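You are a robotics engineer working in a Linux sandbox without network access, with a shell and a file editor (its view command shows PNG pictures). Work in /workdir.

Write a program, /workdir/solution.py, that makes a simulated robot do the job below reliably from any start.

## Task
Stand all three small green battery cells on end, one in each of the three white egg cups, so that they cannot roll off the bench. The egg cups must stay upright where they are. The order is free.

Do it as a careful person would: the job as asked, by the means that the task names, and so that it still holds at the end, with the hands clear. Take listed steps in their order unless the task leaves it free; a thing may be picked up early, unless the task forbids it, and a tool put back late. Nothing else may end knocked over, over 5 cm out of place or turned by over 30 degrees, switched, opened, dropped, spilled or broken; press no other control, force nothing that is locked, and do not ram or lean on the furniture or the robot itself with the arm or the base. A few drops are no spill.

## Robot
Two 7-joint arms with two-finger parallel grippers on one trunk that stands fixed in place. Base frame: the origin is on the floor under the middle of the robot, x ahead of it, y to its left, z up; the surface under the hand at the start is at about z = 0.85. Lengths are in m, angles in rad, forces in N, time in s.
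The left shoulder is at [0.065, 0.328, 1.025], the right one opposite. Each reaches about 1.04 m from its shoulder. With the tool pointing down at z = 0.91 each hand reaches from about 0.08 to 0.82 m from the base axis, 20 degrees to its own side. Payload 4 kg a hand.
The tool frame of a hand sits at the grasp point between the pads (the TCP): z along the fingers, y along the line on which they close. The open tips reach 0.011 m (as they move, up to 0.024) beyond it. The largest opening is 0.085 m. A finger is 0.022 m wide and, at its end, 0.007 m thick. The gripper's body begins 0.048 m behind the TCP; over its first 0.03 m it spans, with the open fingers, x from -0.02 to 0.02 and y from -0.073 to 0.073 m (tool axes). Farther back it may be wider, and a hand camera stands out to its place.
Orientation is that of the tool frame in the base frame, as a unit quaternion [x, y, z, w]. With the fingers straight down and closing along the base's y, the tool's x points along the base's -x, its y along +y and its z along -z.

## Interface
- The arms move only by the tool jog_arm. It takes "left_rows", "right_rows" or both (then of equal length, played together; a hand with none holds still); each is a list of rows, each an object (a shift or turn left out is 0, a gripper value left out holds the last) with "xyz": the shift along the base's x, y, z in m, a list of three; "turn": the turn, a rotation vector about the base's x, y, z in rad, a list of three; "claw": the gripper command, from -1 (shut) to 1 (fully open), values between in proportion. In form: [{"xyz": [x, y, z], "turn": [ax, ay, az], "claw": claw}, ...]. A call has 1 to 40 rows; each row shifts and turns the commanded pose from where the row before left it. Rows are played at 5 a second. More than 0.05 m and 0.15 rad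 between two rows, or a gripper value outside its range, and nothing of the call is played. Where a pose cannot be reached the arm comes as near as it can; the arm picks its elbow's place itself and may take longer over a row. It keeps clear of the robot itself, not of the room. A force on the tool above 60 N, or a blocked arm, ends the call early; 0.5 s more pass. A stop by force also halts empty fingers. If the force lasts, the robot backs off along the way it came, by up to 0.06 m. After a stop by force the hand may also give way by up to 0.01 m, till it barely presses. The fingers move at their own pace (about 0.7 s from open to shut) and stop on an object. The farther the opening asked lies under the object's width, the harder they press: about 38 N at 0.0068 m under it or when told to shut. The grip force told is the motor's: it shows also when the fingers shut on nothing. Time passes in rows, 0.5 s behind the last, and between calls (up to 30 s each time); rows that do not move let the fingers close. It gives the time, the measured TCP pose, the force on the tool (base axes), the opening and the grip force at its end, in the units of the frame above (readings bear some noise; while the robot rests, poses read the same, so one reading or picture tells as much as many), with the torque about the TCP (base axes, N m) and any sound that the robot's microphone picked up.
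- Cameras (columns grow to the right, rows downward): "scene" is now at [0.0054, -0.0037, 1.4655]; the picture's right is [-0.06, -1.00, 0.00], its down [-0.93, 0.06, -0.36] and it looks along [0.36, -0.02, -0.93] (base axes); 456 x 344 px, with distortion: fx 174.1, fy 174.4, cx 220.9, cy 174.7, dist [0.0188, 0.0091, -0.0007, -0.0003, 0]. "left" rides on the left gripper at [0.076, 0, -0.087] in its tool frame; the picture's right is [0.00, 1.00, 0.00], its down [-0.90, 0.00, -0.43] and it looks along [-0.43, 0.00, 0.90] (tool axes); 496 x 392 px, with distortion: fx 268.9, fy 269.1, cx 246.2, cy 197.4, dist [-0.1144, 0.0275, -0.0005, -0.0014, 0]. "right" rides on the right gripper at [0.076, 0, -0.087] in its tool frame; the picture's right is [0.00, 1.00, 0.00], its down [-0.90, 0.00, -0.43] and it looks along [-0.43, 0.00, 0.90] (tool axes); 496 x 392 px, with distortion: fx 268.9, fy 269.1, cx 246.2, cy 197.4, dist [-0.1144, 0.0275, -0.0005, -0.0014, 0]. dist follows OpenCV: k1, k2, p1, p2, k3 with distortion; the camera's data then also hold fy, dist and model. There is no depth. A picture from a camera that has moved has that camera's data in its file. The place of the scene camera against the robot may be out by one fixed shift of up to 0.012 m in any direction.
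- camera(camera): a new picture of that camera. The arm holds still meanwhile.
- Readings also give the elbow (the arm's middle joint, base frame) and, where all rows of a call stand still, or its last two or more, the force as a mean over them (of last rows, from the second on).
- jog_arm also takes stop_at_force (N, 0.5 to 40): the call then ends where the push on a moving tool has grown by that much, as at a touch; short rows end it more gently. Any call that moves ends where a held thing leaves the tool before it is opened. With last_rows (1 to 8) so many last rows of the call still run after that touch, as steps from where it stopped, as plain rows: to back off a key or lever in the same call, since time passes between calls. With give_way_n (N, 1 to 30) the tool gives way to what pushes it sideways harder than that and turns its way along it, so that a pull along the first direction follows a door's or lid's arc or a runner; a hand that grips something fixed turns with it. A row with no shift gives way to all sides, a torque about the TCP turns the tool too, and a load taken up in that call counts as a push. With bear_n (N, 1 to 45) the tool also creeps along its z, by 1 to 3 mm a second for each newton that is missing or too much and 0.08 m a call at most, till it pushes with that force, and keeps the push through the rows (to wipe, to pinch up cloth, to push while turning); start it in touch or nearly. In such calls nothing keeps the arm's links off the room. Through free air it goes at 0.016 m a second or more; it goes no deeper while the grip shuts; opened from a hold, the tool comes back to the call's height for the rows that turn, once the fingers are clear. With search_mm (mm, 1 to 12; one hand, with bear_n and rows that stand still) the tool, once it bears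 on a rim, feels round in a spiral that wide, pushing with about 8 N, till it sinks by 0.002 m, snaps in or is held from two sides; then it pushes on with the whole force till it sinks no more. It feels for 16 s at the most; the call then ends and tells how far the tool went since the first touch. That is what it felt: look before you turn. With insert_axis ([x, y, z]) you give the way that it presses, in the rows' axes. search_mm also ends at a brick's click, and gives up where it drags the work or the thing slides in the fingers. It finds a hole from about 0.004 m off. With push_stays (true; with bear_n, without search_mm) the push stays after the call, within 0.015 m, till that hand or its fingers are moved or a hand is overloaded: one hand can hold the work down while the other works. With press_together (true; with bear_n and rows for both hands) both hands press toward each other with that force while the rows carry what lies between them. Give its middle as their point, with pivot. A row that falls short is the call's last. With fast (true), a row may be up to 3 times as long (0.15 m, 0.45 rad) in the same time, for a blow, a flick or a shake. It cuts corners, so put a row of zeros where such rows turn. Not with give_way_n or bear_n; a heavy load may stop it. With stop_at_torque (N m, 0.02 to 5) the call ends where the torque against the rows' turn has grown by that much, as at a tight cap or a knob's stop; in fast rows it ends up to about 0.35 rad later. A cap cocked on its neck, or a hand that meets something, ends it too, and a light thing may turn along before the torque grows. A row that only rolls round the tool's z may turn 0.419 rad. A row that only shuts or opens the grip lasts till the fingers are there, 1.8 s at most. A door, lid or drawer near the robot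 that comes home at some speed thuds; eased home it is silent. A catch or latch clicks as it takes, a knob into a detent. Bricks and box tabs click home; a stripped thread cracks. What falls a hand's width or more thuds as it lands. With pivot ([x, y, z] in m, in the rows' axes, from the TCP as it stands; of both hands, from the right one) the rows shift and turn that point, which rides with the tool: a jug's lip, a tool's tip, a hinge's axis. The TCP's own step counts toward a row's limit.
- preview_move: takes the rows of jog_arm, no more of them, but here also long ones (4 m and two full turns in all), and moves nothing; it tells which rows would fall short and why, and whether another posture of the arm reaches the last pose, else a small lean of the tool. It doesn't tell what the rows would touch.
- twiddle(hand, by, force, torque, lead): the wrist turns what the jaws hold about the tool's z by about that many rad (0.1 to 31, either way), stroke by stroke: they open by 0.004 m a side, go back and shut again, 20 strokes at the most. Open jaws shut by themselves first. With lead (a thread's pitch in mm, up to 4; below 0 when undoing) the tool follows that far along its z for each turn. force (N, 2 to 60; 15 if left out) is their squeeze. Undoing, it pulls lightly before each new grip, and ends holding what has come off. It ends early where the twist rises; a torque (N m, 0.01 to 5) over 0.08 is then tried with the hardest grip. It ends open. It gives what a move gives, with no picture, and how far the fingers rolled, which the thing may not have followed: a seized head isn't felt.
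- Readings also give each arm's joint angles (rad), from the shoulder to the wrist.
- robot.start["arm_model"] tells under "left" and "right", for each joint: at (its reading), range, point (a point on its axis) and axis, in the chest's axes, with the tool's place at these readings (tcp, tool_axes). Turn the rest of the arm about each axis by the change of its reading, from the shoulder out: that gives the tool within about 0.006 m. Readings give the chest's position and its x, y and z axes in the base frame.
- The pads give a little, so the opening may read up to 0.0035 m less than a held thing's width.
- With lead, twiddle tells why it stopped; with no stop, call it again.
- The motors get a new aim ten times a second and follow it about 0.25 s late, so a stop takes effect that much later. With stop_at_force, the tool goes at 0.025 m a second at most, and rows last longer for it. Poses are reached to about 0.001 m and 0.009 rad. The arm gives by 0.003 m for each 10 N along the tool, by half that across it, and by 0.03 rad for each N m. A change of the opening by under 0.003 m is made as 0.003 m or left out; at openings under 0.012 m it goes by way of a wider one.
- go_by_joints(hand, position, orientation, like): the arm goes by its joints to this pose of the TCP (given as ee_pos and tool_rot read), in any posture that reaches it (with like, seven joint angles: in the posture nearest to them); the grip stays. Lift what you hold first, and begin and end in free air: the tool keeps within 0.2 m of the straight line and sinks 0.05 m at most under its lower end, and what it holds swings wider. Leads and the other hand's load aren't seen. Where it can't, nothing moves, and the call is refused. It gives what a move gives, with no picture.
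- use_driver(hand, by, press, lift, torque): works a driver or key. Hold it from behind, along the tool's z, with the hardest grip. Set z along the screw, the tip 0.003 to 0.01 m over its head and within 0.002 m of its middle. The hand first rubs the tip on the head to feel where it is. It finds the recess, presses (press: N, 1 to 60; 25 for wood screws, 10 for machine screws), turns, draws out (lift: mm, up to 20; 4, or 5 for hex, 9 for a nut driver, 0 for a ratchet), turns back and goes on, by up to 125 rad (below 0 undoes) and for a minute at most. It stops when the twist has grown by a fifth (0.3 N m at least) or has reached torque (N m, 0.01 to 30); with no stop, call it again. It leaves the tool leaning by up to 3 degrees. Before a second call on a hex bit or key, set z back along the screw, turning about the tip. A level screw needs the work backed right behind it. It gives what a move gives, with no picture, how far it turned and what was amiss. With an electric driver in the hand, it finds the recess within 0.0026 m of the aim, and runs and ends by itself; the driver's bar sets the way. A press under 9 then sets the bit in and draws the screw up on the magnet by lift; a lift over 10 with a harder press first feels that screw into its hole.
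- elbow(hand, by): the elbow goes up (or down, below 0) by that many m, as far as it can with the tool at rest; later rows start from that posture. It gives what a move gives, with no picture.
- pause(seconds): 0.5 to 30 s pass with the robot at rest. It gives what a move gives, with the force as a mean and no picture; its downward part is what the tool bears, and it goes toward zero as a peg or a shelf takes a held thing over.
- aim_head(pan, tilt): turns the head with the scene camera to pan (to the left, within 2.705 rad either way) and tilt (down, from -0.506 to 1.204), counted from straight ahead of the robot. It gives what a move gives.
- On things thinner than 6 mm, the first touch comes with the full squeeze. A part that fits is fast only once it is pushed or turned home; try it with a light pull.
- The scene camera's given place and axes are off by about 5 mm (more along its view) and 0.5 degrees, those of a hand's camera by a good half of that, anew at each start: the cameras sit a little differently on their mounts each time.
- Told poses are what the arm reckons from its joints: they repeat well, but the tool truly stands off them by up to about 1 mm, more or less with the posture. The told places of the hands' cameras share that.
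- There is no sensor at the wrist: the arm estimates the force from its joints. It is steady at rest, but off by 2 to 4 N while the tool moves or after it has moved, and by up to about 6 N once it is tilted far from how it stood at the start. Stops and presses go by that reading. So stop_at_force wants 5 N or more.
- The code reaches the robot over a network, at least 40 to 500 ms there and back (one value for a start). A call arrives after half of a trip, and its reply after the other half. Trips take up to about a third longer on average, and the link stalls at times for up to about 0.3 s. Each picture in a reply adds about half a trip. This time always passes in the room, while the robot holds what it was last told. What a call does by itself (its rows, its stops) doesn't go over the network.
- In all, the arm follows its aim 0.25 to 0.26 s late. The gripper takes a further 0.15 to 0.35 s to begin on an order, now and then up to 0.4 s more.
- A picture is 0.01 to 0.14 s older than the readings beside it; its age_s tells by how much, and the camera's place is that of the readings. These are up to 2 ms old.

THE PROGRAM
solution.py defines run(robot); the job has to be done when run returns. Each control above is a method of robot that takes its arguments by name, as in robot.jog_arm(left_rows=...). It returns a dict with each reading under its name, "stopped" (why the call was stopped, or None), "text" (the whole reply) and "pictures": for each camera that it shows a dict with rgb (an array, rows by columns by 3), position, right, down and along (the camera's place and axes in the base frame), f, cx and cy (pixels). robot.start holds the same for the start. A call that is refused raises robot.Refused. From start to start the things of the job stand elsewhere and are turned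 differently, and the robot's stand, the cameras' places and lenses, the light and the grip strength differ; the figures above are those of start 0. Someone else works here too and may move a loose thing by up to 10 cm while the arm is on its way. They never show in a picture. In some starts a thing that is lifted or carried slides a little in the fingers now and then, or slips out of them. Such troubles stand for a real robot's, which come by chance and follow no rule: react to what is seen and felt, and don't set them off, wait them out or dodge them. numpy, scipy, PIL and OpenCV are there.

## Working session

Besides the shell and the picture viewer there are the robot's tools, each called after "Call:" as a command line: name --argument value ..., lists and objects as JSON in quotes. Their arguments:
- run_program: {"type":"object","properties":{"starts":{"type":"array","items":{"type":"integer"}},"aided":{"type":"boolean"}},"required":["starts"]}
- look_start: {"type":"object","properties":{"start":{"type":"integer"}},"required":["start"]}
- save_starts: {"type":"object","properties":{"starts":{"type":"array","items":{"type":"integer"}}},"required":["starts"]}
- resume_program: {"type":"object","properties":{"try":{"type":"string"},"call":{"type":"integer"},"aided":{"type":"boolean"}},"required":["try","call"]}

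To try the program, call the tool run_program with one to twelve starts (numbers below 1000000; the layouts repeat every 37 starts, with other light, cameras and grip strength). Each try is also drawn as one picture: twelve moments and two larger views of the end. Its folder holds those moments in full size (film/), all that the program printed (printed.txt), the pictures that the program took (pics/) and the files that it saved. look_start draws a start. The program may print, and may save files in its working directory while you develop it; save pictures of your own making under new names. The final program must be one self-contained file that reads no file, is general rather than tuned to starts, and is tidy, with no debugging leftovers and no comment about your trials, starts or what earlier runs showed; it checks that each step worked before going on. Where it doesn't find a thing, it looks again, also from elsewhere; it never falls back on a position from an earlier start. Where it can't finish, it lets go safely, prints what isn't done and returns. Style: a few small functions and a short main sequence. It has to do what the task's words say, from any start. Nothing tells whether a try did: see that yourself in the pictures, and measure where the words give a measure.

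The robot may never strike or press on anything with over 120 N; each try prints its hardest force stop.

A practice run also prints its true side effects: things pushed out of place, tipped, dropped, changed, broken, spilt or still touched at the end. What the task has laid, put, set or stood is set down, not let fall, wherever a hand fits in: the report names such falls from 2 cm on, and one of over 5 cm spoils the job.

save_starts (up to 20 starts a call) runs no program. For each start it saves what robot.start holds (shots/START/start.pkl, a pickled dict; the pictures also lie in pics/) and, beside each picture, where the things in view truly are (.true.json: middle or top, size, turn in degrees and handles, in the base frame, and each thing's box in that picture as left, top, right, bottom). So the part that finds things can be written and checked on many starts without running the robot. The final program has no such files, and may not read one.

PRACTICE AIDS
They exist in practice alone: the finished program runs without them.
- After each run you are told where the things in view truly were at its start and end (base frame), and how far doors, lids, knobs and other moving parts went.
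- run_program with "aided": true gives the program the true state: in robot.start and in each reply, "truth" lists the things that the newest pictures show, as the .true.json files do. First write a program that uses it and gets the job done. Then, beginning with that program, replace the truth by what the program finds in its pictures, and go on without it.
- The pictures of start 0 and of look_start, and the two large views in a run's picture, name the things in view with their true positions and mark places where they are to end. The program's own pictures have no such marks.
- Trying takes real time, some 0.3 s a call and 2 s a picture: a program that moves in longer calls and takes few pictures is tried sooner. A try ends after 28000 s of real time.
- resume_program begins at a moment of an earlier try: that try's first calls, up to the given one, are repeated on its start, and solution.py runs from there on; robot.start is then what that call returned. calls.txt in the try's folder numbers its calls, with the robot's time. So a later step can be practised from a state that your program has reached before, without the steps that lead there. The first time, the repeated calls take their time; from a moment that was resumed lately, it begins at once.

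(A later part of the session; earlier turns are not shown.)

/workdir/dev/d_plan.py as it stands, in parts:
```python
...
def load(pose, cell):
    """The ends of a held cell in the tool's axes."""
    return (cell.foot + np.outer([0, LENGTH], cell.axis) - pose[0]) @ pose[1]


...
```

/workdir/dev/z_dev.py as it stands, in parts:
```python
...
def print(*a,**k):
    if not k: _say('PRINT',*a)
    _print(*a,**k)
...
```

Call:
run_program --starts '[32,33,34,35,36]'

```text
start 32: the program ran to its end; ended at 568 s after 299 calls; force stops 0; side effects: none; picture: runs/022_start32/film.png
truly, at the start (base frame, m): rechargeable cell middle [0.341, 0.186, 0.857], turned 14.0 degrees; egg cup top [0.426, 0.239, 0.872], turned 153.0 degrees; rechargeable cell middle [0.342, 0.02, 0.857], turned -14.0 degrees; egg cup top [0.39, -0.015, 0.872], turned 92.0 degrees; rechargeable cell middle [0.371, -0.118, 0.857], turned 0.0 degrees; egg cup top [0.341, -0.382, 0.872], turned -51.0 degrees; fruit dryer switch middle [0.481, 0.25, 1.132], turned to -0.0 degrees (shut 0.0, open 36.0); fruit dryer door middle [0.483, 0.347, 0.985], turned to 0.0 degrees (shut 0.0, open 120.0); churn lid middle [0.547, -0.04, 1.006], turned to -0.0 degrees (shut 0.0, open 100.0); churn crank middle [0.55, -0.141, 0.914], turned to -0.0 degrees (shut 0.0, open 360.0); churn beater middle [0.55, -0.054, 0.95], turned to -0.0 degrees (shut 0.0, open 360.0); egg cup middle [0.426, 0.239, 0.873], turned 153.0 degrees; fruit dryer upper tray middle [0.635, 0.35, 1.044], slid to 0.0 (shut 0.0, open 0.2); fruit dryer middle [0.64, 0.35, 1.005], turned -90.0 degrees; rubber bung middle [0.3, -0.26, 0.865], turned -90.0 degrees; stand mixer beater middle [0.54, -0.42, 0.981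], turned to 0.0 degrees (shut 0.0, open 180.0)
truly, at the end (base frame, m): rechargeable cell middle [0.425, 0.24, 0.897], turned 90.0 degrees; egg cup top [0.426, 0.239, 0.872], turned 153.0 degrees; rechargeable cell middle [0.39, -0.014, 0.897], turned 75.0 degrees; egg cup top [0.39, -0.015, 0.872], turned 92.0 degrees; rechargeable cell middle [0.342, -0.383, 0.897], turned 150.0 degrees; egg cup top [0.341, -0.382, 0.872], turned -51.0 degrees; new-laid egg middle [0.363, -0.642, 0.891], turned -90.0 degrees; apple ring middle [0.31, 0.54, 0.854], turned -90.0 degrees; apple ring middle [0.31, 0.462, 0.854], turned -90.0 degrees; new-laid egg middle [0.417, -0.642, 0.891], turned -90.0 degrees; new-laid egg middle [0.363, -0.694, 0.891], turned -90.0 degrees; new-laid egg middle [0.417, -0.694, 0.891], turned -90.0 degrees; egg cup middle [0.341, -0.382, 0.873], turned -51.0 degrees; new-laid egg middle [0.363, -0.746, 0.891], turned -90.0 degrees; fruit dryer door middle [0.483, 0.347, 0.985], turned to 0.0 degrees (shut 0.0, open 120.0); apple ring middle [0.31, 0.384, 0.854], turned -90.0 degrees
truly, parts that move: fruit dryer switch turns from 0 (shut) to 36 (open) degrees: -0 at the start, -0 to -0 on the way, -0 at the end; fruit dryer door turns from 0 (shut) to 120 (open) degrees: 0 at the start, 0 to 0 on the way, 0 at the end; churn lid turns from 0 (shut) to 100 (open) degrees: -0 at the start, -0 to -0 on the way, -0 at the end; churn crank turns from 0 (shut) to 360 (open) degrees: -0 at the start, -0 to -0 on the way, -0 at the end; churn beater turns from 0 (shut) to 360 (open) degrees: -0 at the start, -0 to -0 on the way, -0 at the end; fruit dryer upper tray slides from 0 (shut) to 200 (open) mm: 0 at the start, 0 to 0 on the way, 0 at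 the end; stand mixer beater turns from 0 (shut) to 180 (open) degrees: 0 at the start, 0 to 0 on the way, 0 at the end; stand mixer head turns from 0 (shut) to 50 (open) degrees: 0 at the start, 0 to 0 on the way, 0 at the end
Trying again: the fingers did not close on the cell
Trying again: stopped in row 10 (right hand): the held thing left the tool; the commanded pose is now the measured one
Trying again: stopped in row 9 (left hand): the held thing left the tool; the commanded pose is now the measured one
Trying again: stopped in row 13 (right hand): the held thing left the tool; the commanded pose is now the measured one
All cells stand in their cups.

start 33: the program ran to its end; ended at 653 s after 269 calls; force stops 0; side effects: none; picture: runs/022_start33/film.png
truly, at the start (base frame, m): rechargeable cell middle [0.357, 0.099, 0.857], turned -88.0 degrees; egg cup top [0.53, 0.291, 0.872], turned -101.0 degrees; rechargeable cell middle [0.523, -0.032, 0.857], turned 23.0 degrees; egg cup top [0.518, -0.166, 0.872], turned -7.0 degrees; rechargeable cell middle [0.359, -0.12, 0.857], turned 7.0 degrees; egg cup top [0.436, -0.284, 0.872], turned -21.0 degrees; fruit dryer switch middle [0.581, 0.3, 1.132], turned to -0.0 degrees (shut 0.0, open 36.0); churn lid middle [0.647, 0.01, 1.006], turned to -0.0 degrees (shut 0.0, open 100.0); rubber bung middle [0.4, -0.21, 0.865], turned -90.0 degrees; egg cup middle [0.436, -0.284, 0.873], turned -21.0 degrees; churn beater middle [0.65, -0.004, 0.95], turned to -0.0 degrees (shut 0.0, open 360.0); egg cup middle [0.518, -0.166, 0.873], turned -7.0 degrees; egg cup middle [0.53, 0.291, 0.873], turned -101.0 degrees; stand mixer beater middle [0.64, -0.37, 0.981], turned to 0.0 degrees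 (shut 0.0, open 180.0); butter churn middle [0.65, 0.01, 0.925], turned -90.0 degrees; mixer bowl middle [0.64, -0.388, 0.966], turned -90.0 degrees
truly, at the end (base frame, m): rechargeable cell middle [0.528, 0.288, 0.897], turned 90.0 degrees; egg cup top [0.53, 0.291, 0.872], turned -101.0 degrees; rechargeable cell middle [0.517, -0.166, 0.897], turned -120.0 degrees; egg cup top [0.518, -0.166, 0.872], turned -7.0 degrees; rechargeable cell middle [0.435, -0.284, 0.897], turned 149.0 degrees; egg cup top [0.436, -0.284, 0.872], turned -21.0 degrees; new-laid egg middle [0.463, -0.592, 0.891], turned -90.0 degrees; apple ring middle [0.41, 0.512, 0.854], turned -90.0 degrees; apple ring middle [0.41, 0.59, 0.854], turned -90.0 degrees; new-laid egg middle [0.463, -0.644, 0.891], turned -90.0 degrees; apple ring middle [0.41, 0.434, 0.854], turned -90.0 degrees; new-laid egg middle [0.463, -0.696, 0.891], turned -90.0 degrees; new-laid egg middle [0.517, -0.592, 0.891], turned -90.0 degrees; new-laid egg middle [0.517, -0.644, 0.891], turned -90.0 degrees; apple ring middle [0.41, 0.356, 0.854], turned -90.0 degrees; new-laid egg middle [0.463, -0.748, 0.891], turned -90.0 degrees
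truly, parts that move: fruit dryer switch turns from 0 (shut) to 36 (open) degrees: -0 at the start, -0 to -0 on the way, -0 at the end; churn lid turns from 0 (shut) to 100 (open) degrees: -0 at the start, -0 to -0 on the way, -0 at the end; churn beater turns from 0 (shut) to 360 (open) degrees: -0 at the start, -0 to -0 on the way, -0 at the end; stand mixer beater turns from 0 (shut) to 180 (open) degrees: 0 at the start, 0 to 0 on the way, 0 at the end; churn crank turns from 0 (shut) to 360 (open) degrees: -0 at the start, -0 to -0 on the way, -0 at the end; stand mixer head turns from 0 (shut) to 50 (open) degrees: 0 at the start, 0 to 0 on the way, 0 at the end; fruit dryer door turns from 0 (shut) to 120 (open) degrees: 0 at the start, 0 to 0 on the way, 0 at the end; fruit dryer middle tray slides from 0 (shut) to 200 (open) mm: 0 at the start, 0 to 0 on the way, 0 at the end
Trying again: stopped in row 13 (right hand): the held thing left the tool; the commanded pose is now the measured one
Trying again: the fingers did not close on the cell
Trying again: the arm's posture over the cell leaves no free way on
Trying again: stopped in row 1 (right hand): the held thing left the tool; the commanded pose is now the measured one
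Trying again: the cell did not touch down at the height of its target
All cells stand in their cups.

start 34: the program ran to its end; ended at 602 s after 278 calls; force stops 0; side effects: none; picture: runs/022_start34/film.png
truly, at the start (base frame, m): rechargeable cell middle [0.451, 0.32, 0.857], turned 35.0 degrees; egg cup top [0.454, 0.208, 0.872], turned 104.0 degrees; rechargeable cell middle [0.469, 0.057, 0.857], turned 24.0 degrees; egg cup top [0.469, -0.015, 0.872], turned -164.0 degrees; rechargeable cell middle [0.31, -0.02, 0.857], turned 159.0 degrees; egg cup top [0.326, -0.179, 0.872], turned -33.0 degrees; churn lid middle [0.597, -0.04, 1.006], turned to -0.0 degrees (shut 0.0, open 100.0); churn beater middle [0.6, -0.054, 0.95], turned to -0.0 degrees (shut 0.0, open 360.0); egg cup middle [0.469, -0.015, 0.873], turned -164.0 degrees; churn crank middle [0.6, -0.141, 0.914], turned to -0.0 degrees (shut 0.0, open 360.0); butter churn middle [0.6, -0.04, 0.925], turned -90.0 degrees; fruit dryer door middle [0.533, 0.347, 0.985], turned to 0.0 degrees (shut 0.0, open 120.0); egg cup middle [0.326, -0.179, 0.873], turned -33.0 degrees; egg cup middle [0.454, 0.208, 0.873], turned 104.0 degrees; rubber bung middle [0.35, -0.26, 0.865], turned -90.0 degrees; apple ring middle [0.36, 0.306, 0.854], turned -90.0 degrees
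truly, at the end (base frame, m): rechargeable cell middle [0.453, 0.207, 0.897], turned 120.0 degrees; egg cup top [0.454, 0.208, 0.872], turned 104.0 degrees; rechargeable cell middle [0.467, -0.015, 0.897], turned 105.0 degrees; egg cup top [0.469, -0.015, 0.872], turned -164.0 degrees; rechargeable cell middle [0.325, -0.177, 0.897], turned 90.0 degrees; egg cup top [0.326, -0.179, 0.872], turned -33.0 degrees; apple ring middle [0.36, 0.54, 0.854], turned -90.0 degrees; new-laid egg middle [0.413, -0.642, 0.891], turned -90.0 degrees; apple ring middle [0.36, 0.462, 0.854], turned -90.0 degrees; freshly filled cherry jar middle [0.35, 0.75, 0.907], turned -90.0 degrees; new-laid egg middle [0.413, -0.694, 0.891], turned -90.0 degrees; new-laid egg middle [0.467, -0.642, 0.891], turned -90.0 degrees; apple ring middle [0.36, 0.384, 0.854], turned -90.0 degrees; new-laid egg middle [0.467, -0.694, 0.891], turned -90.0 degrees; new-laid egg middle [0.413, -0.746, 0.891], turned -90.0 degrees; fruit dryer door middle [0.533, 0.347, 0.985], turned to 0.0 degrees (shut 0.0, open 120.0)
truly, parts that move: churn lid turns from 0 (shut) to 100 (open) degrees: -0 at the start, -0 to -0 on the way, -0 at the end; churn beater turns from 0 (shut) to 360 (open) degrees: -0 at the start, -0 to -0 on the way, -0 at the end; churn crank turns from 0 (shut) to 360 (open) degrees: -0 at the start, -0 to -0 on the way, -0 at the end; fruit dryer door turns from 0 (shut) to 120 (open) degrees: 0 at the start, 0 to 0 on the way, 0 at the end; stand mixer beater turns from 0 (shut) to 180 (open) degrees: 0 at the start, 0 to 0 on the way, 0 at the end; stand mixer head turns from 0 (shut) to 50 (open) degrees: 0 at the start, 0 to 0 on the way, 0 at the end; fruit dryer switch turns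 from 0 (shut) to 36 (open) degrees: -0 at the start, -0 to -0 on the way, -0 at the end; fruit dryer middle tray slides from 0 (shut) to 200 (open) mm: 0 at the start, 0 to 0 on the way, 0 at the end
Trying again: stopped in row 11 (right hand): the held thing left the tool; the commanded pose is now the measured one
Trying again: stopped in row 10 (left hand): the held thing left the tool; the commanded pose is now the measured one
Trying again: stopped in row 8 (left hand): the held thing left the tool; the commanded pose is now the measured one
All cells stand in their cups.

start 35: the program ran to its end; ended at 293 s after 142 calls; force stops 0; side effects: none; picture: runs/022_start35/film.png
truly, at the start (base frame, m): rechargeable cell middle [0.321, 0.128, 0.857], turned -33.0 degrees; egg cup top [0.415, 0.101, 0.872], turned 26.0 degrees; rechargeable cell middle [0.389, -0.011, 0.857], turned 135.0 degrees; egg cup top [0.471, -0.034, 0.872], turned 159.0 degrees; rechargeable cell middle [0.375, -0.165, 0.857], turned 165.0 degrees; egg cup top [0.421, -0.24, 0.872], turned 176.0 degrees; fruit dryer switch middle [0.531, 0.25, 1.132], turned to -0.0 degrees (shut 0.0, open 36.0); fruit dryer door middle [0.533, 0.347, 0.985], turned to 0.0 degrees (shut 0.0, open 120.0); egg cup middle [0.415, 0.101, 0.873], turned 26.0 degrees; churn lid middle [0.597, -0.04, 1.006], turned to -0.0 degrees (shut 0.0, open 100.0); churn beater middle [0.6, -0.054, 0.95], turned to -0.0 degrees (shut 0.0, open 360.0); egg cup middle [0.421, -0.24, 0.873], turned 176.0 degrees; rubber bung middle [0.35, -0.26, 0.865], turned -90.0 degrees; egg cup middle [0.471, -0.034, 0.873], turned 159.0 degrees; apple ring middle [0.36, 0.306, 0.854], turned -90.0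 degrees; fruit dryer upper tray middle [0.685, 0.35, 1.044], slid to 0.0 (shut 0.0, open 0.2)
truly, at the end (base frame, m): rechargeable cell middle [0.413, 0.104, 0.897], turned 30.0 degrees; egg cup top [0.415, 0.101, 0.872], turned 26.0 degrees; rechargeable cell middle [0.469, -0.034, 0.897], turned 90.0 degrees; egg cup top [0.471, -0.034, 0.872], turned 159.0 degrees; rechargeable cell middle [0.419, -0.241, 0.897], turned 90.0 degrees; egg cup top [0.421, -0.24, 0.872], turned 176.0 degrees; apple ring middle [0.36, 0.54, 0.854], turned -90.0 degrees; new-laid egg middle [0.413, -0.642, 0.891], turned -90.0 degrees; apple ring middle [0.36, 0.462, 0.854], turned -90.0 degrees; new-laid egg middle [0.413, -0.694, 0.891], turned -90.0 degrees; new-laid egg middle [0.467, -0.642, 0.891], turned -90.0 degrees; apple ring middle [0.36, 0.384, 0.854], turned -90.0 degrees; new-laid egg middle [0.467, -0.694, 0.891], turned -90.0 degrees; new-laid egg middle [0.413, -0.746, 0.891], turned -90.0 degrees; fruit dryer door middle [0.533, 0.347, 0.985], turned to 0.0 degrees (shut 0.0, open 120.0); nest egg tray middle [0.44, -0.72, 0.86], turned -90.0 degrees
truly, parts that move: fruit dryer switch turns from 0 (shut) to 36 (open) degrees: -0 at the start, -0 to -0 on the way, -0 at the end; fruit dryer door turns from 0 (shut) to 120 (open) degrees: 0 at the start, 0 to 0 on the way, 0 at the end; churn lid turns from 0 (shut) to 100 (open) degrees: -0 at the start, -0 to -0 on the way, -0 at the end; churn beater turns from 0 (shut) to 360 (open) degrees: -0 at the start, -0 to -0 on the way, -0 at the end; fruit dryer upper tray slides from 0 (shut) to 200 (open) mm: 0 at the start, 0 to 0 on the way, 0 at the end; stand mixer beater turns from 0 (shut) to 180 (open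) degrees: 0 at the start, 0 to 0 on the way, 0 at the end; stand mixer head turns from 0 (shut) to 50 (open) degrees: 0 at the start, 0 to 0 on the way, 0 at the end; churn crank turns from 0 (shut) to 360 (open) degrees: -0 at the start, -0 to -0 on the way, -0 at the end
All cells stand in their cups.

start 36: the program ran to its end; ended at 376 s after 174 calls; force stops 0; side effects: none; picture: runs/022_start36/film.png
truly, at the start (base frame, m): rechargeable cell middle [0.304, 0.065, 0.857], turned 97.0 degrees; egg cup top [0.342, -0.003, 0.872], turned 165.0 degrees; rechargeable cell middle [0.336, -0.126, 0.857], turned 169.0 degrees; egg cup top [0.417, -0.072, 0.872], turned -147.0 degrees; rechargeable cell middle [0.368, -0.195, 0.857], turned -71.0 degrees; egg cup top [0.449, -0.143, 0.872], turned -169.0 degrees; fruit dryer switch middle [0.531, 0.2, 1.132], turned to -0.0 degrees (shut 0.0, open 36.0); churn lid middle [0.597, -0.09, 1.006], turned to -0.0 degrees (shut 0.0, open 100.0); rubber bung middle [0.35, -0.31, 0.865], turned -90.0 degrees; egg cup middle [0.449, -0.143, 0.873], turned -169.0 degrees; fruit dryer door middle [0.533, 0.297, 0.985], turned to 0.0 degrees (shut 0.0, open 120.0); churn beater middle [0.6, -0.104, 0.95], turned to -0.0 degrees (shut 0.0, open 360.0); egg cup middle [0.342, -0.003, 0.873], turned 165.0 degrees; churn crank middle [0.6, -0.191, 0.914], turned to -0.0 degrees (shut 0.0, open 360.0); egg cup middle [0.417, -0.072, 0.873], turned -147.0 degrees; butter churn middle [0.6, -0.09, 0.925], turned -90.0 degrees
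truly, at the end (base frame, m): rechargeable cell middle [0.341, -0.004, 0.897], turned 120.0 degrees; egg cup top [0.342, -0.003, 0.872], turned 165.0 degrees; rechargeable cell middle [0.415, -0.074, 0.897], turned 89.0 degrees; egg cup top [0.417, -0.072, 0.872], turned -147.0 degrees; rechargeable cell middle [0.447, -0.146, 0.897], turned 91.0 degrees; egg cup top [0.449, -0.143, 0.872], turned -169.0 degrees; freshly filled cherry jar middle [0.35, 0.7, 0.907], turned -90.0 degrees; apple ring middle [0.36, 0.49, 0.854], turned -90.0 degrees; new-laid egg middle [0.413, -0.692, 0.891], turned -90.0 degrees; apple ring middle [0.36, 0.412, 0.854], turned -90.0 degrees; new-laid egg middle [0.467, -0.692, 0.891], turned -90.0 degrees; new-laid egg middle [0.413, -0.744, 0.891], turned -90.0 degrees; stand mixer beater middle [0.59, -0.47, 0.981], turned to 0.0 degrees (shut 0.0, open 180.0); apple ring middle [0.36, 0.334, 0.854], turned -90.0 degrees; mixer bowl middle [0.59, -0.488, 0.966], turned -90.0 degrees; new-laid egg middle [0.467, -0.744, 0.891], turned -90.0 degrees
truly, parts that move: fruit dryer switch turns from 0 (shut) to 36 (open) degrees: -0 at the start, -0 to -0 on the way, -0 at the end; churn lid turns from 0 (shut) to 100 (open) degrees: -0 at the start, -0 to -0 on the way, -0 at the end; fruit dryer door turns from 0 (shut) to 120 (open) degrees: 0 at the start, 0 to 0 on the way, 0 at the end; churn beater turns from 0 (shut) to 360 (open) degrees: -0 at the start, -0 to -0 on the way, -0 at the end; churn crank turns from 0 (shut) to 360 (open) degrees: -0 at the start, -0 to -0 on the way, -0 at the end; stand mixer beater turns from 0 (shut) to 180 (open) degrees: 0 at the start, 0 to 0 on the way, 0 at the end
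All cells stand in their cups.
```

```bash
cd /workdir/runs/022_start33; python - <<'P'
import json,glob,numpy as np,cv2
calls=[l.split() for l in open('calls.txt')]
cams=[c for c in calls if c[3]=='camera']
fs=sorted(glob.glob('pics/*.json'),key=lambda f:int(f.split('/')[1].split('_')[0]))
fs=[f for f in fs if not f.startswith('pics/000')]
print(len(cams),len(fs))
ims=[]
for c,f in zip(cams,fs):
    j=json.load(open(f))
    if j['position'][2]<1.15:
        print(c[0],c[1],f[5:-5],np.round(j['position'],2),end=' | ')
        im=cv2.resize(cv2.imread(f[:-5]+'.png')[90:392,100:400],(200,200)); cv2.putText(im,c[0],(3,15),0,.55,(0,255,255),2); ims.append(im)
while len(ims)%5: ims.append(ims[0]*0)
cv2.imwrite('/tmp/m.png',np.vstack([np.hstack(ims[i:i+5]) for i in range(0,len(ims),5)]))
P
```

```text
91 91
22 48.2 028_right [ 0.36 -0.15  1.08] | 49 107.8 064_right [ 0.39 -0.14  1.08] | 55 128.2 072_right [ 0.37 -0.4   0.97] | 79 179.8 101_right [0.35 0.1  1.08] | 104 236.2 131_right [0.36 0.16 1.08] | 110 256.3 139_right [0.4  0.29 0.97] | 156 370.0 191_left [ 0.48 -0.05  1.07] | 186 449.4 225_right [ 0.42 -0.03  1.08] | 214 515.2 255_left [0.48 0.05 1.05] | 244 588.9 287_right [0.41 0.01 1.08] | 250 608.5 294_right [ 0.4  -0.1   0.97] | 
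```

View /tmp/m.png

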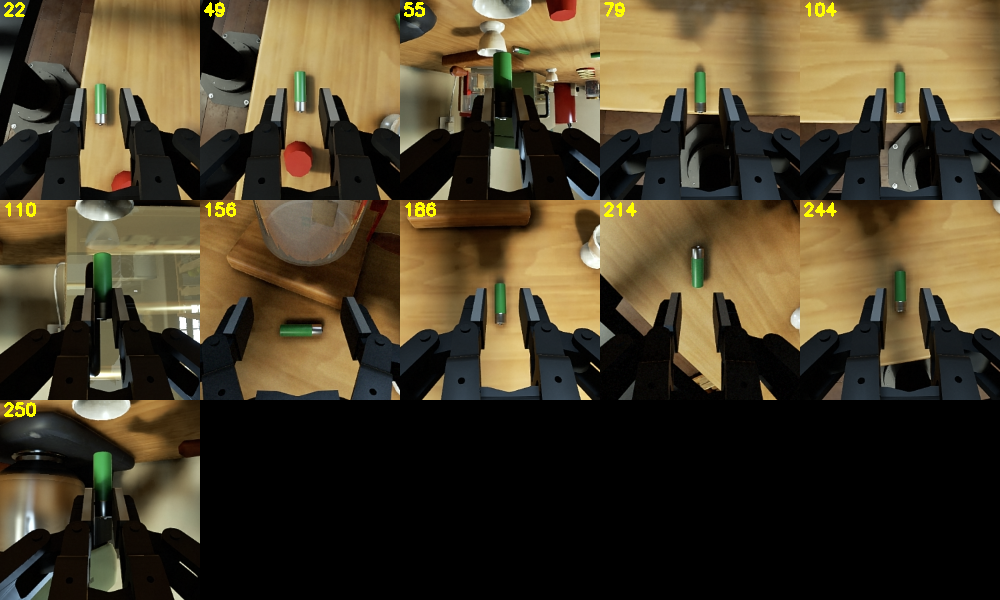

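```bash
cd /workdir && cmp solution.py dev/final_v2.py && echo same && wc -l solution.py && grep -n "open(\|import \|truth\|start 0\|pickle" solution.py | head -20
```

```text
same
952 solution.py
8:import contextlib
9:import itertools
10:from collections import namedtuple
12:import cv2
13:import numpy as np
14:from scipy import ndimage
15:from scipy.optimize import least_squares
16:from scipy.spatial.transform import Rotation
```

Call:
run_program --starts '[1003,1012,1021,1030,1039]'

```text
start 1003: the program ran to its end; ended at 460 s after 230 calls; force stops 0; side effects: none; picture: runs/023_start1003/film.png
truly, at the start (base frame, m): rechargeable cell middle [0.314, 0.239, 0.857], turned 17.0 degrees; egg cup top [0.382, 0.212, 0.872], turned -50.0 degrees; rechargeable cell middle [0.325, -0.015, 0.857], turned 157.0 degrees; egg cup top [0.387, 0.044, 0.872], turned -36.0 degrees; rechargeable cell middle [0.256, -0.054, 0.857], turned -11.0 degrees; egg cup top [0.259, -0.136, 0.872], turned -41.0 degrees; fruit dryer switch middle [0.481, 0.3, 1.132], turned to -0.0 degrees (shut 0.0, open 36.0); fruit dryer door middle [0.483, 0.397, 0.985], turned to 0.0 degrees (shut 0.0, open 120.0); fruit dryer upper tray middle [0.635, 0.4, 1.044], slid to 0.0 (shut 0.0, open 0.2); fruit dryer middle [0.64, 0.4, 1.005], turned -90.0 degrees; churn lid middle [0.547, 0.01, 1.006], turned to -0.0 degrees (shut 0.0, open 100.0); churn crank middle [0.55, -0.091, 0.914], turned to -0.0 degrees (shut 0.0, open 360.0); fruit dryer middle tray middle [0.635, 0.4, 0.974], slid to 0.0 (shut 0.0, open 0.2); churn beater middle [0.55, -0.004, 0.95], turned to -0.0 degrees (shut 0.0, open 360.0); stand mixer beater middle [0.54, -0.37, 0.981], turned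 to 0.0 degrees (shut 0.0, open 180.0); stand mixer head middle [0.621, -0.37, 1.136], turned to 0.0 degrees (shut 0.0, open 50.0)
truly, at the end (base frame, m): rechargeable cell middle [0.379, 0.211, 0.897], turned 90.0 degrees; egg cup top [0.382, 0.212, 0.872], turned -50.0 degrees; rechargeable cell middle [0.386, 0.044, 0.897], turned 75.0 degrees; egg cup top [0.387, 0.044, 0.872], turned -36.0 degrees; rechargeable cell middle [0.258, -0.137, 0.897], turned 14.0 degrees; egg cup top [0.259, -0.136, 0.872], turned -41.0 degrees; new-laid egg middle [0.363, -0.592, 0.891], turned -90.0 degrees; new-laid egg middle [0.363, -0.644, 0.891], turned -90.0 degrees; apple ring middle [0.31, 0.512, 0.854], turned -90.0 degrees; apple ring middle [0.31, 0.59, 0.854], turned -90.0 degrees; new-laid egg middle [0.417, -0.592, 0.891], turned -90.0 degrees; new-laid egg middle [0.417, -0.644, 0.891], turned -90.0 degrees; fruit dryer door middle [0.483, 0.397, 0.985], turned to 0.0 degrees (shut 0.0, open 120.0); new-laid egg middle [0.363, -0.696, 0.891], turned -90.0 degrees; apple ring middle [0.31, 0.434, 0.854], turned -90.0 degrees; new-laid egg middle [0.417, -0.696, 0.891], turned -90.0 degrees
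truly, parts that move: fruit dryer switch turns from 0 (shut) to 36 (open) degrees: -0 at the start, -0 to -0 on the way, -0 at the end; fruit dryer door turns from 0 (shut) to 120 (open) degrees: 0 at the start, 0 to 0 on the way, 0 at the end; fruit dryer upper tray slides from 0 (shut) to 200 (open) mm: 0 at the start, 0 to 0 on the way, 0 at the end; churn lid turns from 0 (shut) to 100 (open) degrees: -0 at the start, -0 to -0 on the way, -0 at the end; churn crank turns from 0 (shut) to 360 (open) degrees: -0 at the start, -0 to -0 on the way, -0 at the end; fruit dryer middle tray slides from 0 (shut) to 200 (open) mm: 0 at the start, 0 to 0 on the way, 0 at the end; churn beater turns from 0 (shut) to 360 (open) degrees: -0 at the start, -0 to -0 on the way, -0 at the end; stand mixer beater turns from 0 (shut) to 180 (open) degrees: 0 at the start, 0 to 0 on the way, 0 at the end
Trying again: the arm's posture over the cell leaves no free way on
All cells stand in their cups.

start 1012: the program ran to its end; ended at 279 s after 141 calls; force stops 0; side effects: none; picture: runs/023_start1012/film.png
truly, at the start (base frame, m): rechargeable cell middle [0.45, 0.258, 0.857], turned -28.0 degrees; egg cup top [0.306, 0.167, 0.872], turned 156.0 degrees; rechargeable cell middle [0.395, -0.035, 0.857], turned -89.0 degrees; egg cup top [0.469, 0.014, 0.872], turned -166.0 degrees; rechargeable cell middle [0.359, -0.07, 0.857], turned -77.0 degrees; egg cup top [0.419, -0.182, 0.872], turned 159.0 degrees; fruit dryer door middle [0.533, 0.347, 0.985], turned to 0.0 degrees (shut 0.0, open 120.0); egg cup middle [0.306, 0.167, 0.873], turned 156.0 degrees; apple ring middle [0.36, 0.306, 0.854], turned -90.0 degrees; apple ring middle [0.36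, 0.384, 0.854], turned -90.0 degrees; fruit dryer upper tray middle [0.685, 0.35, 1.044], slid to 0.0 (shut 0.0, open 0.2); churn lid middle [0.597, -0.04, 1.006], turned to -0.0 degrees (shut 0.0, open 100.0); fruit dryer middle [0.69, 0.35, 1.005], turned -90.0 degrees; egg cup middle [0.419, -0.182, 0.873], turned 159.0 degrees; fruit dryer middle tray middle [0.685, 0.35, 0.974], slid to 0.0 (shut 0.0, open 0.2); egg cup middle [0.469, 0.014, 0.873], turned -166.0 degrees
truly, at the end (base frame, m): rechargeable cell middle [0.306, 0.164, 0.897], turned 120.0 degrees; egg cup top [0.306, 0.167, 0.872], turned 156.0 degrees; rechargeable cell middle [0.468, 0.013, 0.897], turned 91.0 degrees; egg cup top [0.469, 0.014, 0.872], turned -166.0 degrees; rechargeable cell middle [0.418, -0.183, 0.897], turned 90.0 degrees; egg cup top [0.419, -0.182, 0.872], turned 159.0 degrees; apple ring middle [0.36, 0.54, 0.854], turned -90.0 degrees; new-laid egg middle [0.413, -0.642, 0.891], turned -90.0 degrees; apple ring middle [0.36, 0.462, 0.854], turned -90.0 degrees; freshly filled cherry jar middle [0.35, 0.75, 0.907], turned -90.0 degrees; apple ring middle [0.36, 0.384, 0.854], turned -90.0 degrees; fruit dryer door middle [0.533, 0.347, 0.985], turned to 0.0 degrees (shut 0.0, open 120.0); nest egg tray middle [0.44, -0.72, 0.86], turned -90.0 degrees; stand mixer beater middle [0.59, -0.42, 0.981], turned to 0.0 degrees (shut 0.0, open 180.0); mixer bowl middle [0.59, -0.438, 0.966], turned -90.0 degrees; apple ring middle [0.36, 0.306, 0.854], turned -90.0 degrees
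truly, parts that move: fruit dryer door turns from 0 (shut) to 120 (open) degrees: 0 at the start, 0 to 0 on the way, 0 at the end; fruit dryer upper tray slides from 0 (shut) to 200 (open) mm: 0 at the start, 0 to 0 on the way, 0 at the end; churn lid turns from 0 (shut) to 100 (open) degrees: -0 at the start, -0 to -0 on the way, -0 at the end; fruit dryer middle tray slides from 0 (shut) to 200 (open) mm: 0 at the start, 0 to 0 on the way, 0 at the end; churn beater turns from 0 (shut) to 360 (open) degrees: -0 at the start, -0 to -0 on the way, -0 at the end; churn crank turns from 0 (shut) to 360 (open) degrees: -0 at the start, -0 to -0 on the way, -0 at the end; stand mixer beater turns from 0 (shut) to 180 (open) degrees: 0 at the start, 0 to 0 on the way, 0 at the end; stand mixer head turns from 0 (shut) to 50 (open) degrees: 0 at the start, 0 to 0 on the way, 0 at the end
Trying again: the fingers did not close on the cell
All cells stand in their cups.

start 1021: the program ran to its end; ended at 446 s after 226 calls; force stops 0; side effects: none; picture: runs/023_start1021/film.png
truly, at the start (base frame, m): rechargeable cell middle [0.457, 0.28, 0.857], turned -162.0 degrees; egg cup top [0.425, 0.366, 0.872], turned -96.0 degrees; rechargeable cell middle [0.448, 0.113, 0.857], turned 64.0 degrees; egg cup top [0.44, 0.051, 0.872], turned -37.0 degrees; rechargeable cell middle [0.427, -0.147, 0.857], turned 76.0 degrees; egg cup top [0.429, -0.043, 0.872], turned 165.0 degrees; fruit dryer switch middle [0.531, 0.3, 1.132], turned to -0.0 degrees (shut 0.0, open 36.0); churn lid middle [0.597, 0.01, 1.006], turned to -0.0 degrees (shut 0.0, open 100.0); churn beater middle [0.6, -0.004, 0.95], turned to -0.0 degrees (shut 0.0, open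 360.0); churn crank middle [0.6, -0.091, 0.914], turned to -0.0 degrees (shut 0.0, open 360.0); egg cup middle [0.429, -0.043, 0.873], turned 165.0 degrees; egg cup middle [0.44, 0.051, 0.873], turned -37.0 degrees; fruit dryer door middle [0.533, 0.397, 0.985], turned to 0.0 degrees (shut 0.0, open 120.0); butter churn middle [0.6, 0.01, 0.925], turned -90.0 degrees; rubber bung middle [0.35, -0.21, 0.865], turned -90.0 degrees; egg cup middle [0.425, 0.366, 0.873], turned -96.0 degrees
truly, at the end (base frame, m): rechargeable cell middle [0.424, 0.366, 0.897], turned 105.0 degrees; egg cup top [0.425, 0.366, 0.872], turned -96.0 degrees; rechargeable cell middle [0.439, 0.052, 0.897], turned 105.0 degrees; egg cup top [0.44, 0.051, 0.872], turned -37.0 degrees; rechargeable cell middle [0.429, -0.041, 0.897], turned 46.0 degrees; egg cup top [0.429, -0.043, 0.872], turned 165.0 degrees; new-laid egg middle [0.413, -0.592, 0.891], turned -90.0 degrees; apple ring middle [0.36, 0.512, 0.854], turned -90.0 degrees; apple ring middle [0.36, 0.59, 0.854], turned -90.0 degrees; new-laid egg middle [0.413, -0.644, 0.891], turned -90.0 degrees; new-laid egg middle [0.467, -0.592, 0.891], turned -90.0 degrees; apple ring middle [0.36, 0.434, 0.854], turned -90.0 degrees; fruit dryer door middle [0.533, 0.397, 0.985], turned to 0.0 degrees (shut 0.0, open 120.0); nest egg tray middle [0.44, -0.67, 0.86], turned -90.0 degrees; freshly filled cherry jar middle [0.35, 0.8, 0.907], turned -90.0 degrees; apple ring middle [0.36, 0.356, 0.854], turned -90.0 degrees
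truly, parts that move: fruit dryer switch turns from 0 (shut) to 36 (open) degrees: -0 at the start, -0 to -0 on the way, -0 at the end; churn lid turns from 0 (shut) to 100 (open) degrees: -0 at the start, -0 to -0 on the way, -0 at the end; churn beater turns from 0 (shut) to 360 (open) degrees: -0 at the start, -0 to -0 on the way, -0 at the end; churn crank turns from 0 (shut) to 360 (open) degrees: -0 at the start, -0 to -0 on the way, -0 at the end; fruit dryer door turns from 0 (shut) to 120 (open) degrees: 0 at the start, 0 to 0 on the way, 0 at the end; stand mixer beater turns from 0 (shut) to 180 (open) degrees: 0 at the start, 0 to 0 on the way, 0 at the end; stand mixer head turns from 0 (shut) to 50 (open) degrees: 0 at the start, 0 to 0 on the way, 0 at the end; fruit dryer upper tray slides from 0 (shut) to 200 (open) mm: 0 at the start, 0 to 0 on the way, 0 at the end
All cells stand in their cups.

start 1030: the program ran to its end; ended at 223 s after 113 calls; force stops 0; side effects: none; picture: runs/023_start1030/film.png
truly, at the start (base frame, m): rechargeable cell middle [0.42, 0.189, 0.857], turned -7.0 degrees; egg cup top [0.496, 0.204, 0.872], turned -2.0 degrees; rechargeable cell middle [0.378, -0.035, 0.857], turned -14.0 degrees; egg cup top [0.474, -0.049, 0.872], turned -40.0 degrees; rechargeable cell middle [0.348, -0.104, 0.857], turned -144.0 degrees; egg cup top [0.462, -0.222, 0.872], turned -155.0 degrees; egg cup middle [0.462, -0.222, 0.873], turned -155.0 degrees; rubber bung middle [0.4, -0.26, 0.865], turned -90.0 degrees; egg cup middle [0.474, -0.049, 0.873], turned -40.0 degrees; churn lid middle [0.647, -0.04, 1.006], turned to -0.0 degrees (shut 0.0, open 100.0); churn crank middle [0.65, -0.141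, 0.914], turned to -0.0 degrees (shut 0.0, open 360.0); churn beater middle [0.65, -0.054, 0.95], turned to -0.0 degrees (shut 0.0, open 360.0); stand mixer beater middle [0.64, -0.42, 0.981], turned to 0.0 degrees (shut 0.0, open 180.0); mixer bowl middle [0.64, -0.438, 0.966], turned -90.0 degrees; butter churn middle [0.65, -0.04, 0.925], turned -90.0 degrees; egg cup middle [0.496, 0.204, 0.873], turned -2.0 degrees
truly, at the end (base frame, m): rechargeable cell middle [0.493, 0.202, 0.897], turned 105.0 degrees; egg cup top [0.496, 0.204, 0.872], turned -2.0 degrees; rechargeable cell middle [0.473, -0.051, 0.897], turned 44.0 degrees; egg cup top [0.474, -0.049, 0.872], turned -40.0 degrees; rechargeable cell middle [0.461, -0.221, 0.897], turned 29.0 degrees; egg cup top [0.462, -0.222, 0.872], turned -155.0 degrees; apple ring middle [0.41, 0.54, 0.854], turned -90.0 degrees; new-laid egg middle [0.463, -0.642, 0.891], turned -90.0 degrees; apple ring middle [0.41, 0.462, 0.854], turned -90.0 degrees; freshly filled cherry jar middle [0.4, 0.75, 0.907], turned -90.0 degrees; new-laid egg middle [0.463, -0.694, 0.891], turned -90.0 degrees; apple ring middle [0.41, 0.384, 0.854], turned -90.0 degrees; new-laid egg middle [0.517, -0.642, 0.891], turned -90.0 degrees; new-laid egg middle [0.463, -0.746, 0.891], turned -90.0 degrees; new-laid egg middle [0.517, -0.694, 0.891], turned -90.0 degrees; nest egg tray middle [0.49, -0.72, 0.86], turned -90.0 degrees
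truly, parts that move: churn lid turns from 0 (shut) to 100 (open) degrees: -0 at the start, -0 to -0 on the way, -0 at the end; churn crank turns from 0 (shut) to 360 (open) degrees: -0 at the start, -0 to -0 on the way, -0 at the end; churn beater turns from 0 (shut) to 360 (open) degrees: -0 at the start, -0 to -0 on the way, -0 at the end; stand mixer beater turns from 0 (shut) to 180 (open) degrees: 0 at the start, 0 to 0 on the way, 0 at the end; stand mixer head turns from 0 (shut) to 50 (open) degrees: 0 at the start, 0 to 0 on the way, 0 at the end; fruit dryer door turns from 0 (shut) to 120 (open) degrees: 0 at the start, 0 to 0 on the way, 0 at the end; fruit dryer switch turns from 0 (shut) to 36 (open) degrees: -0 at the start, -0 to -0 on the way, -0 at the end; fruit dryer middle tray slides from 0 (shut) to 200 (open) mm: 0 at the start, 0 to 0 on the way, 0 at the end
All cells stand in their cups.

start 1039: the program ran to its end; ended at 368 s after 174 calls; force stops 0; side effects: none; picture: runs/023_start1039/film.png
truly, at the start (base frame, m): rechargeable cell middle [0.41, 0.253, 0.857], turned 2.0 degrees; egg cup top [0.425, 0.166, 0.872], turned -49.0 degrees; rechargeable cell middle [0.361, -0.002, 0.857], turned -73.0 degrees; egg cup top [0.446, -0.086, 0.872], turned 162.0 degrees; rechargeable cell middle [0.322, -0.144, 0.857], turned 143.0 degrees; egg cup top [0.401, -0.177, 0.872], turned 41.0 degrees; fruit dryer switch middle [0.531, 0.25, 1.132], turned to -0.0 degrees (shut 0.0, open 36.0); egg cup middle [0.401, -0.177, 0.873], turned 41.0 degrees; rubber bung middle [0.35, -0.26, 0.865], turned -90.0 degrees; egg cup middle [0.446, -0.086, 0.873], turned 162.0 degrees; churn lid middle [0.597, -0.04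, 1.006], turned to -0.0 degrees (shut 0.0, open 100.0); churn crank middle [0.6, -0.141, 0.914], turned to -0.0 degrees (shut 0.0, open 360.0); churn beater middle [0.6, -0.054, 0.95], turned to -0.0 degrees (shut 0.0, open 360.0); egg cup middle [0.425, 0.166, 0.873], turned -49.0 degrees; fruit dryer door middle [0.533, 0.347, 0.985], turned to 0.0 degrees (shut 0.0, open 120.0); stand mixer beater middle [0.59, -0.42, 0.981], turned to 0.0 degrees (shut 0.0, open 180.0)
truly, at the end (base frame, m): rechargeable cell middle [0.423, 0.169, 0.897], turned 46.0 degrees; egg cup top [0.425, 0.166, 0.872], turned -49.0 degrees; rechargeable cell middle [0.443, -0.085, 0.897], turned 90.0 degrees; egg cup top [0.446, -0.086, 0.872], turned 162.0 degrees; rechargeable cell middle [0.399, -0.176, 0.897], turned 91.0 degrees; egg cup top [0.401, -0.177, 0.872], turned 41.0 degrees; apple ring middle [0.36, 0.54, 0.854], turned -90.0 degrees; new-laid egg middle [0.413, -0.642, 0.891], turned -90.0 degrees; apple ring middle [0.36, 0.462, 0.854], turned -90.0 degrees; freshly filled cherry jar middle [0.35, 0.75, 0.907], turned -90.0 degrees; new-laid egg middle [0.413, -0.694, 0.891], turned -90.0 degrees; new-laid egg middle [0.467, -0.642, 0.891], turned -90.0 degrees; apple ring middle [0.36, 0.384, 0.854], turned -90.0 degrees; new-laid egg middle [0.467, -0.694, 0.891], turned -90.0 degrees; new-laid egg middle [0.413, -0.746, 0.891], turned -90.0 degrees; fruit dryer door middle [0.533, 0.347, 0.985], turned to 0.0 degrees (shut 0.0, open 120.0)
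truly, parts that move: fruit dryer switch turns from 0 (shut) to 36 (open) degrees: -0 at the start, -0 to -0 on the way, -0 at the end; churn lid turns from 0 (shut) to 100 (open) degrees: -0 at the start, -0 to -0 on the way, -0 at the end; churn crank turns from 0 (shut) to 360 (open) degrees: -0 at the start, -0 to -0 on the way, -0 at the end; churn beater turns from 0 (shut) to 360 (open) degrees: -0 at the start, -0 to -0 on the way, -0 at the end; fruit dryer door turns from 0 (shut) to 120 (open) degrees: 0 at the start, 0 to 0 on the way, 0 at the end; stand mixer beater turns from 0 (shut) to 180 (open) degrees: 0 at the start, 0 to 0 on the way, 0 at the end; stand mixer head turns from 0 (shut) to 50 (open) degrees: 0 at the start, 0 to 0 on the way, 0 at the end; fruit dryer middle tray slides from 0 (shut) to 200 (open) mm: 0 at the start, 0 to 0 on the way, 0 at the end
All cells stand in their cups.
```

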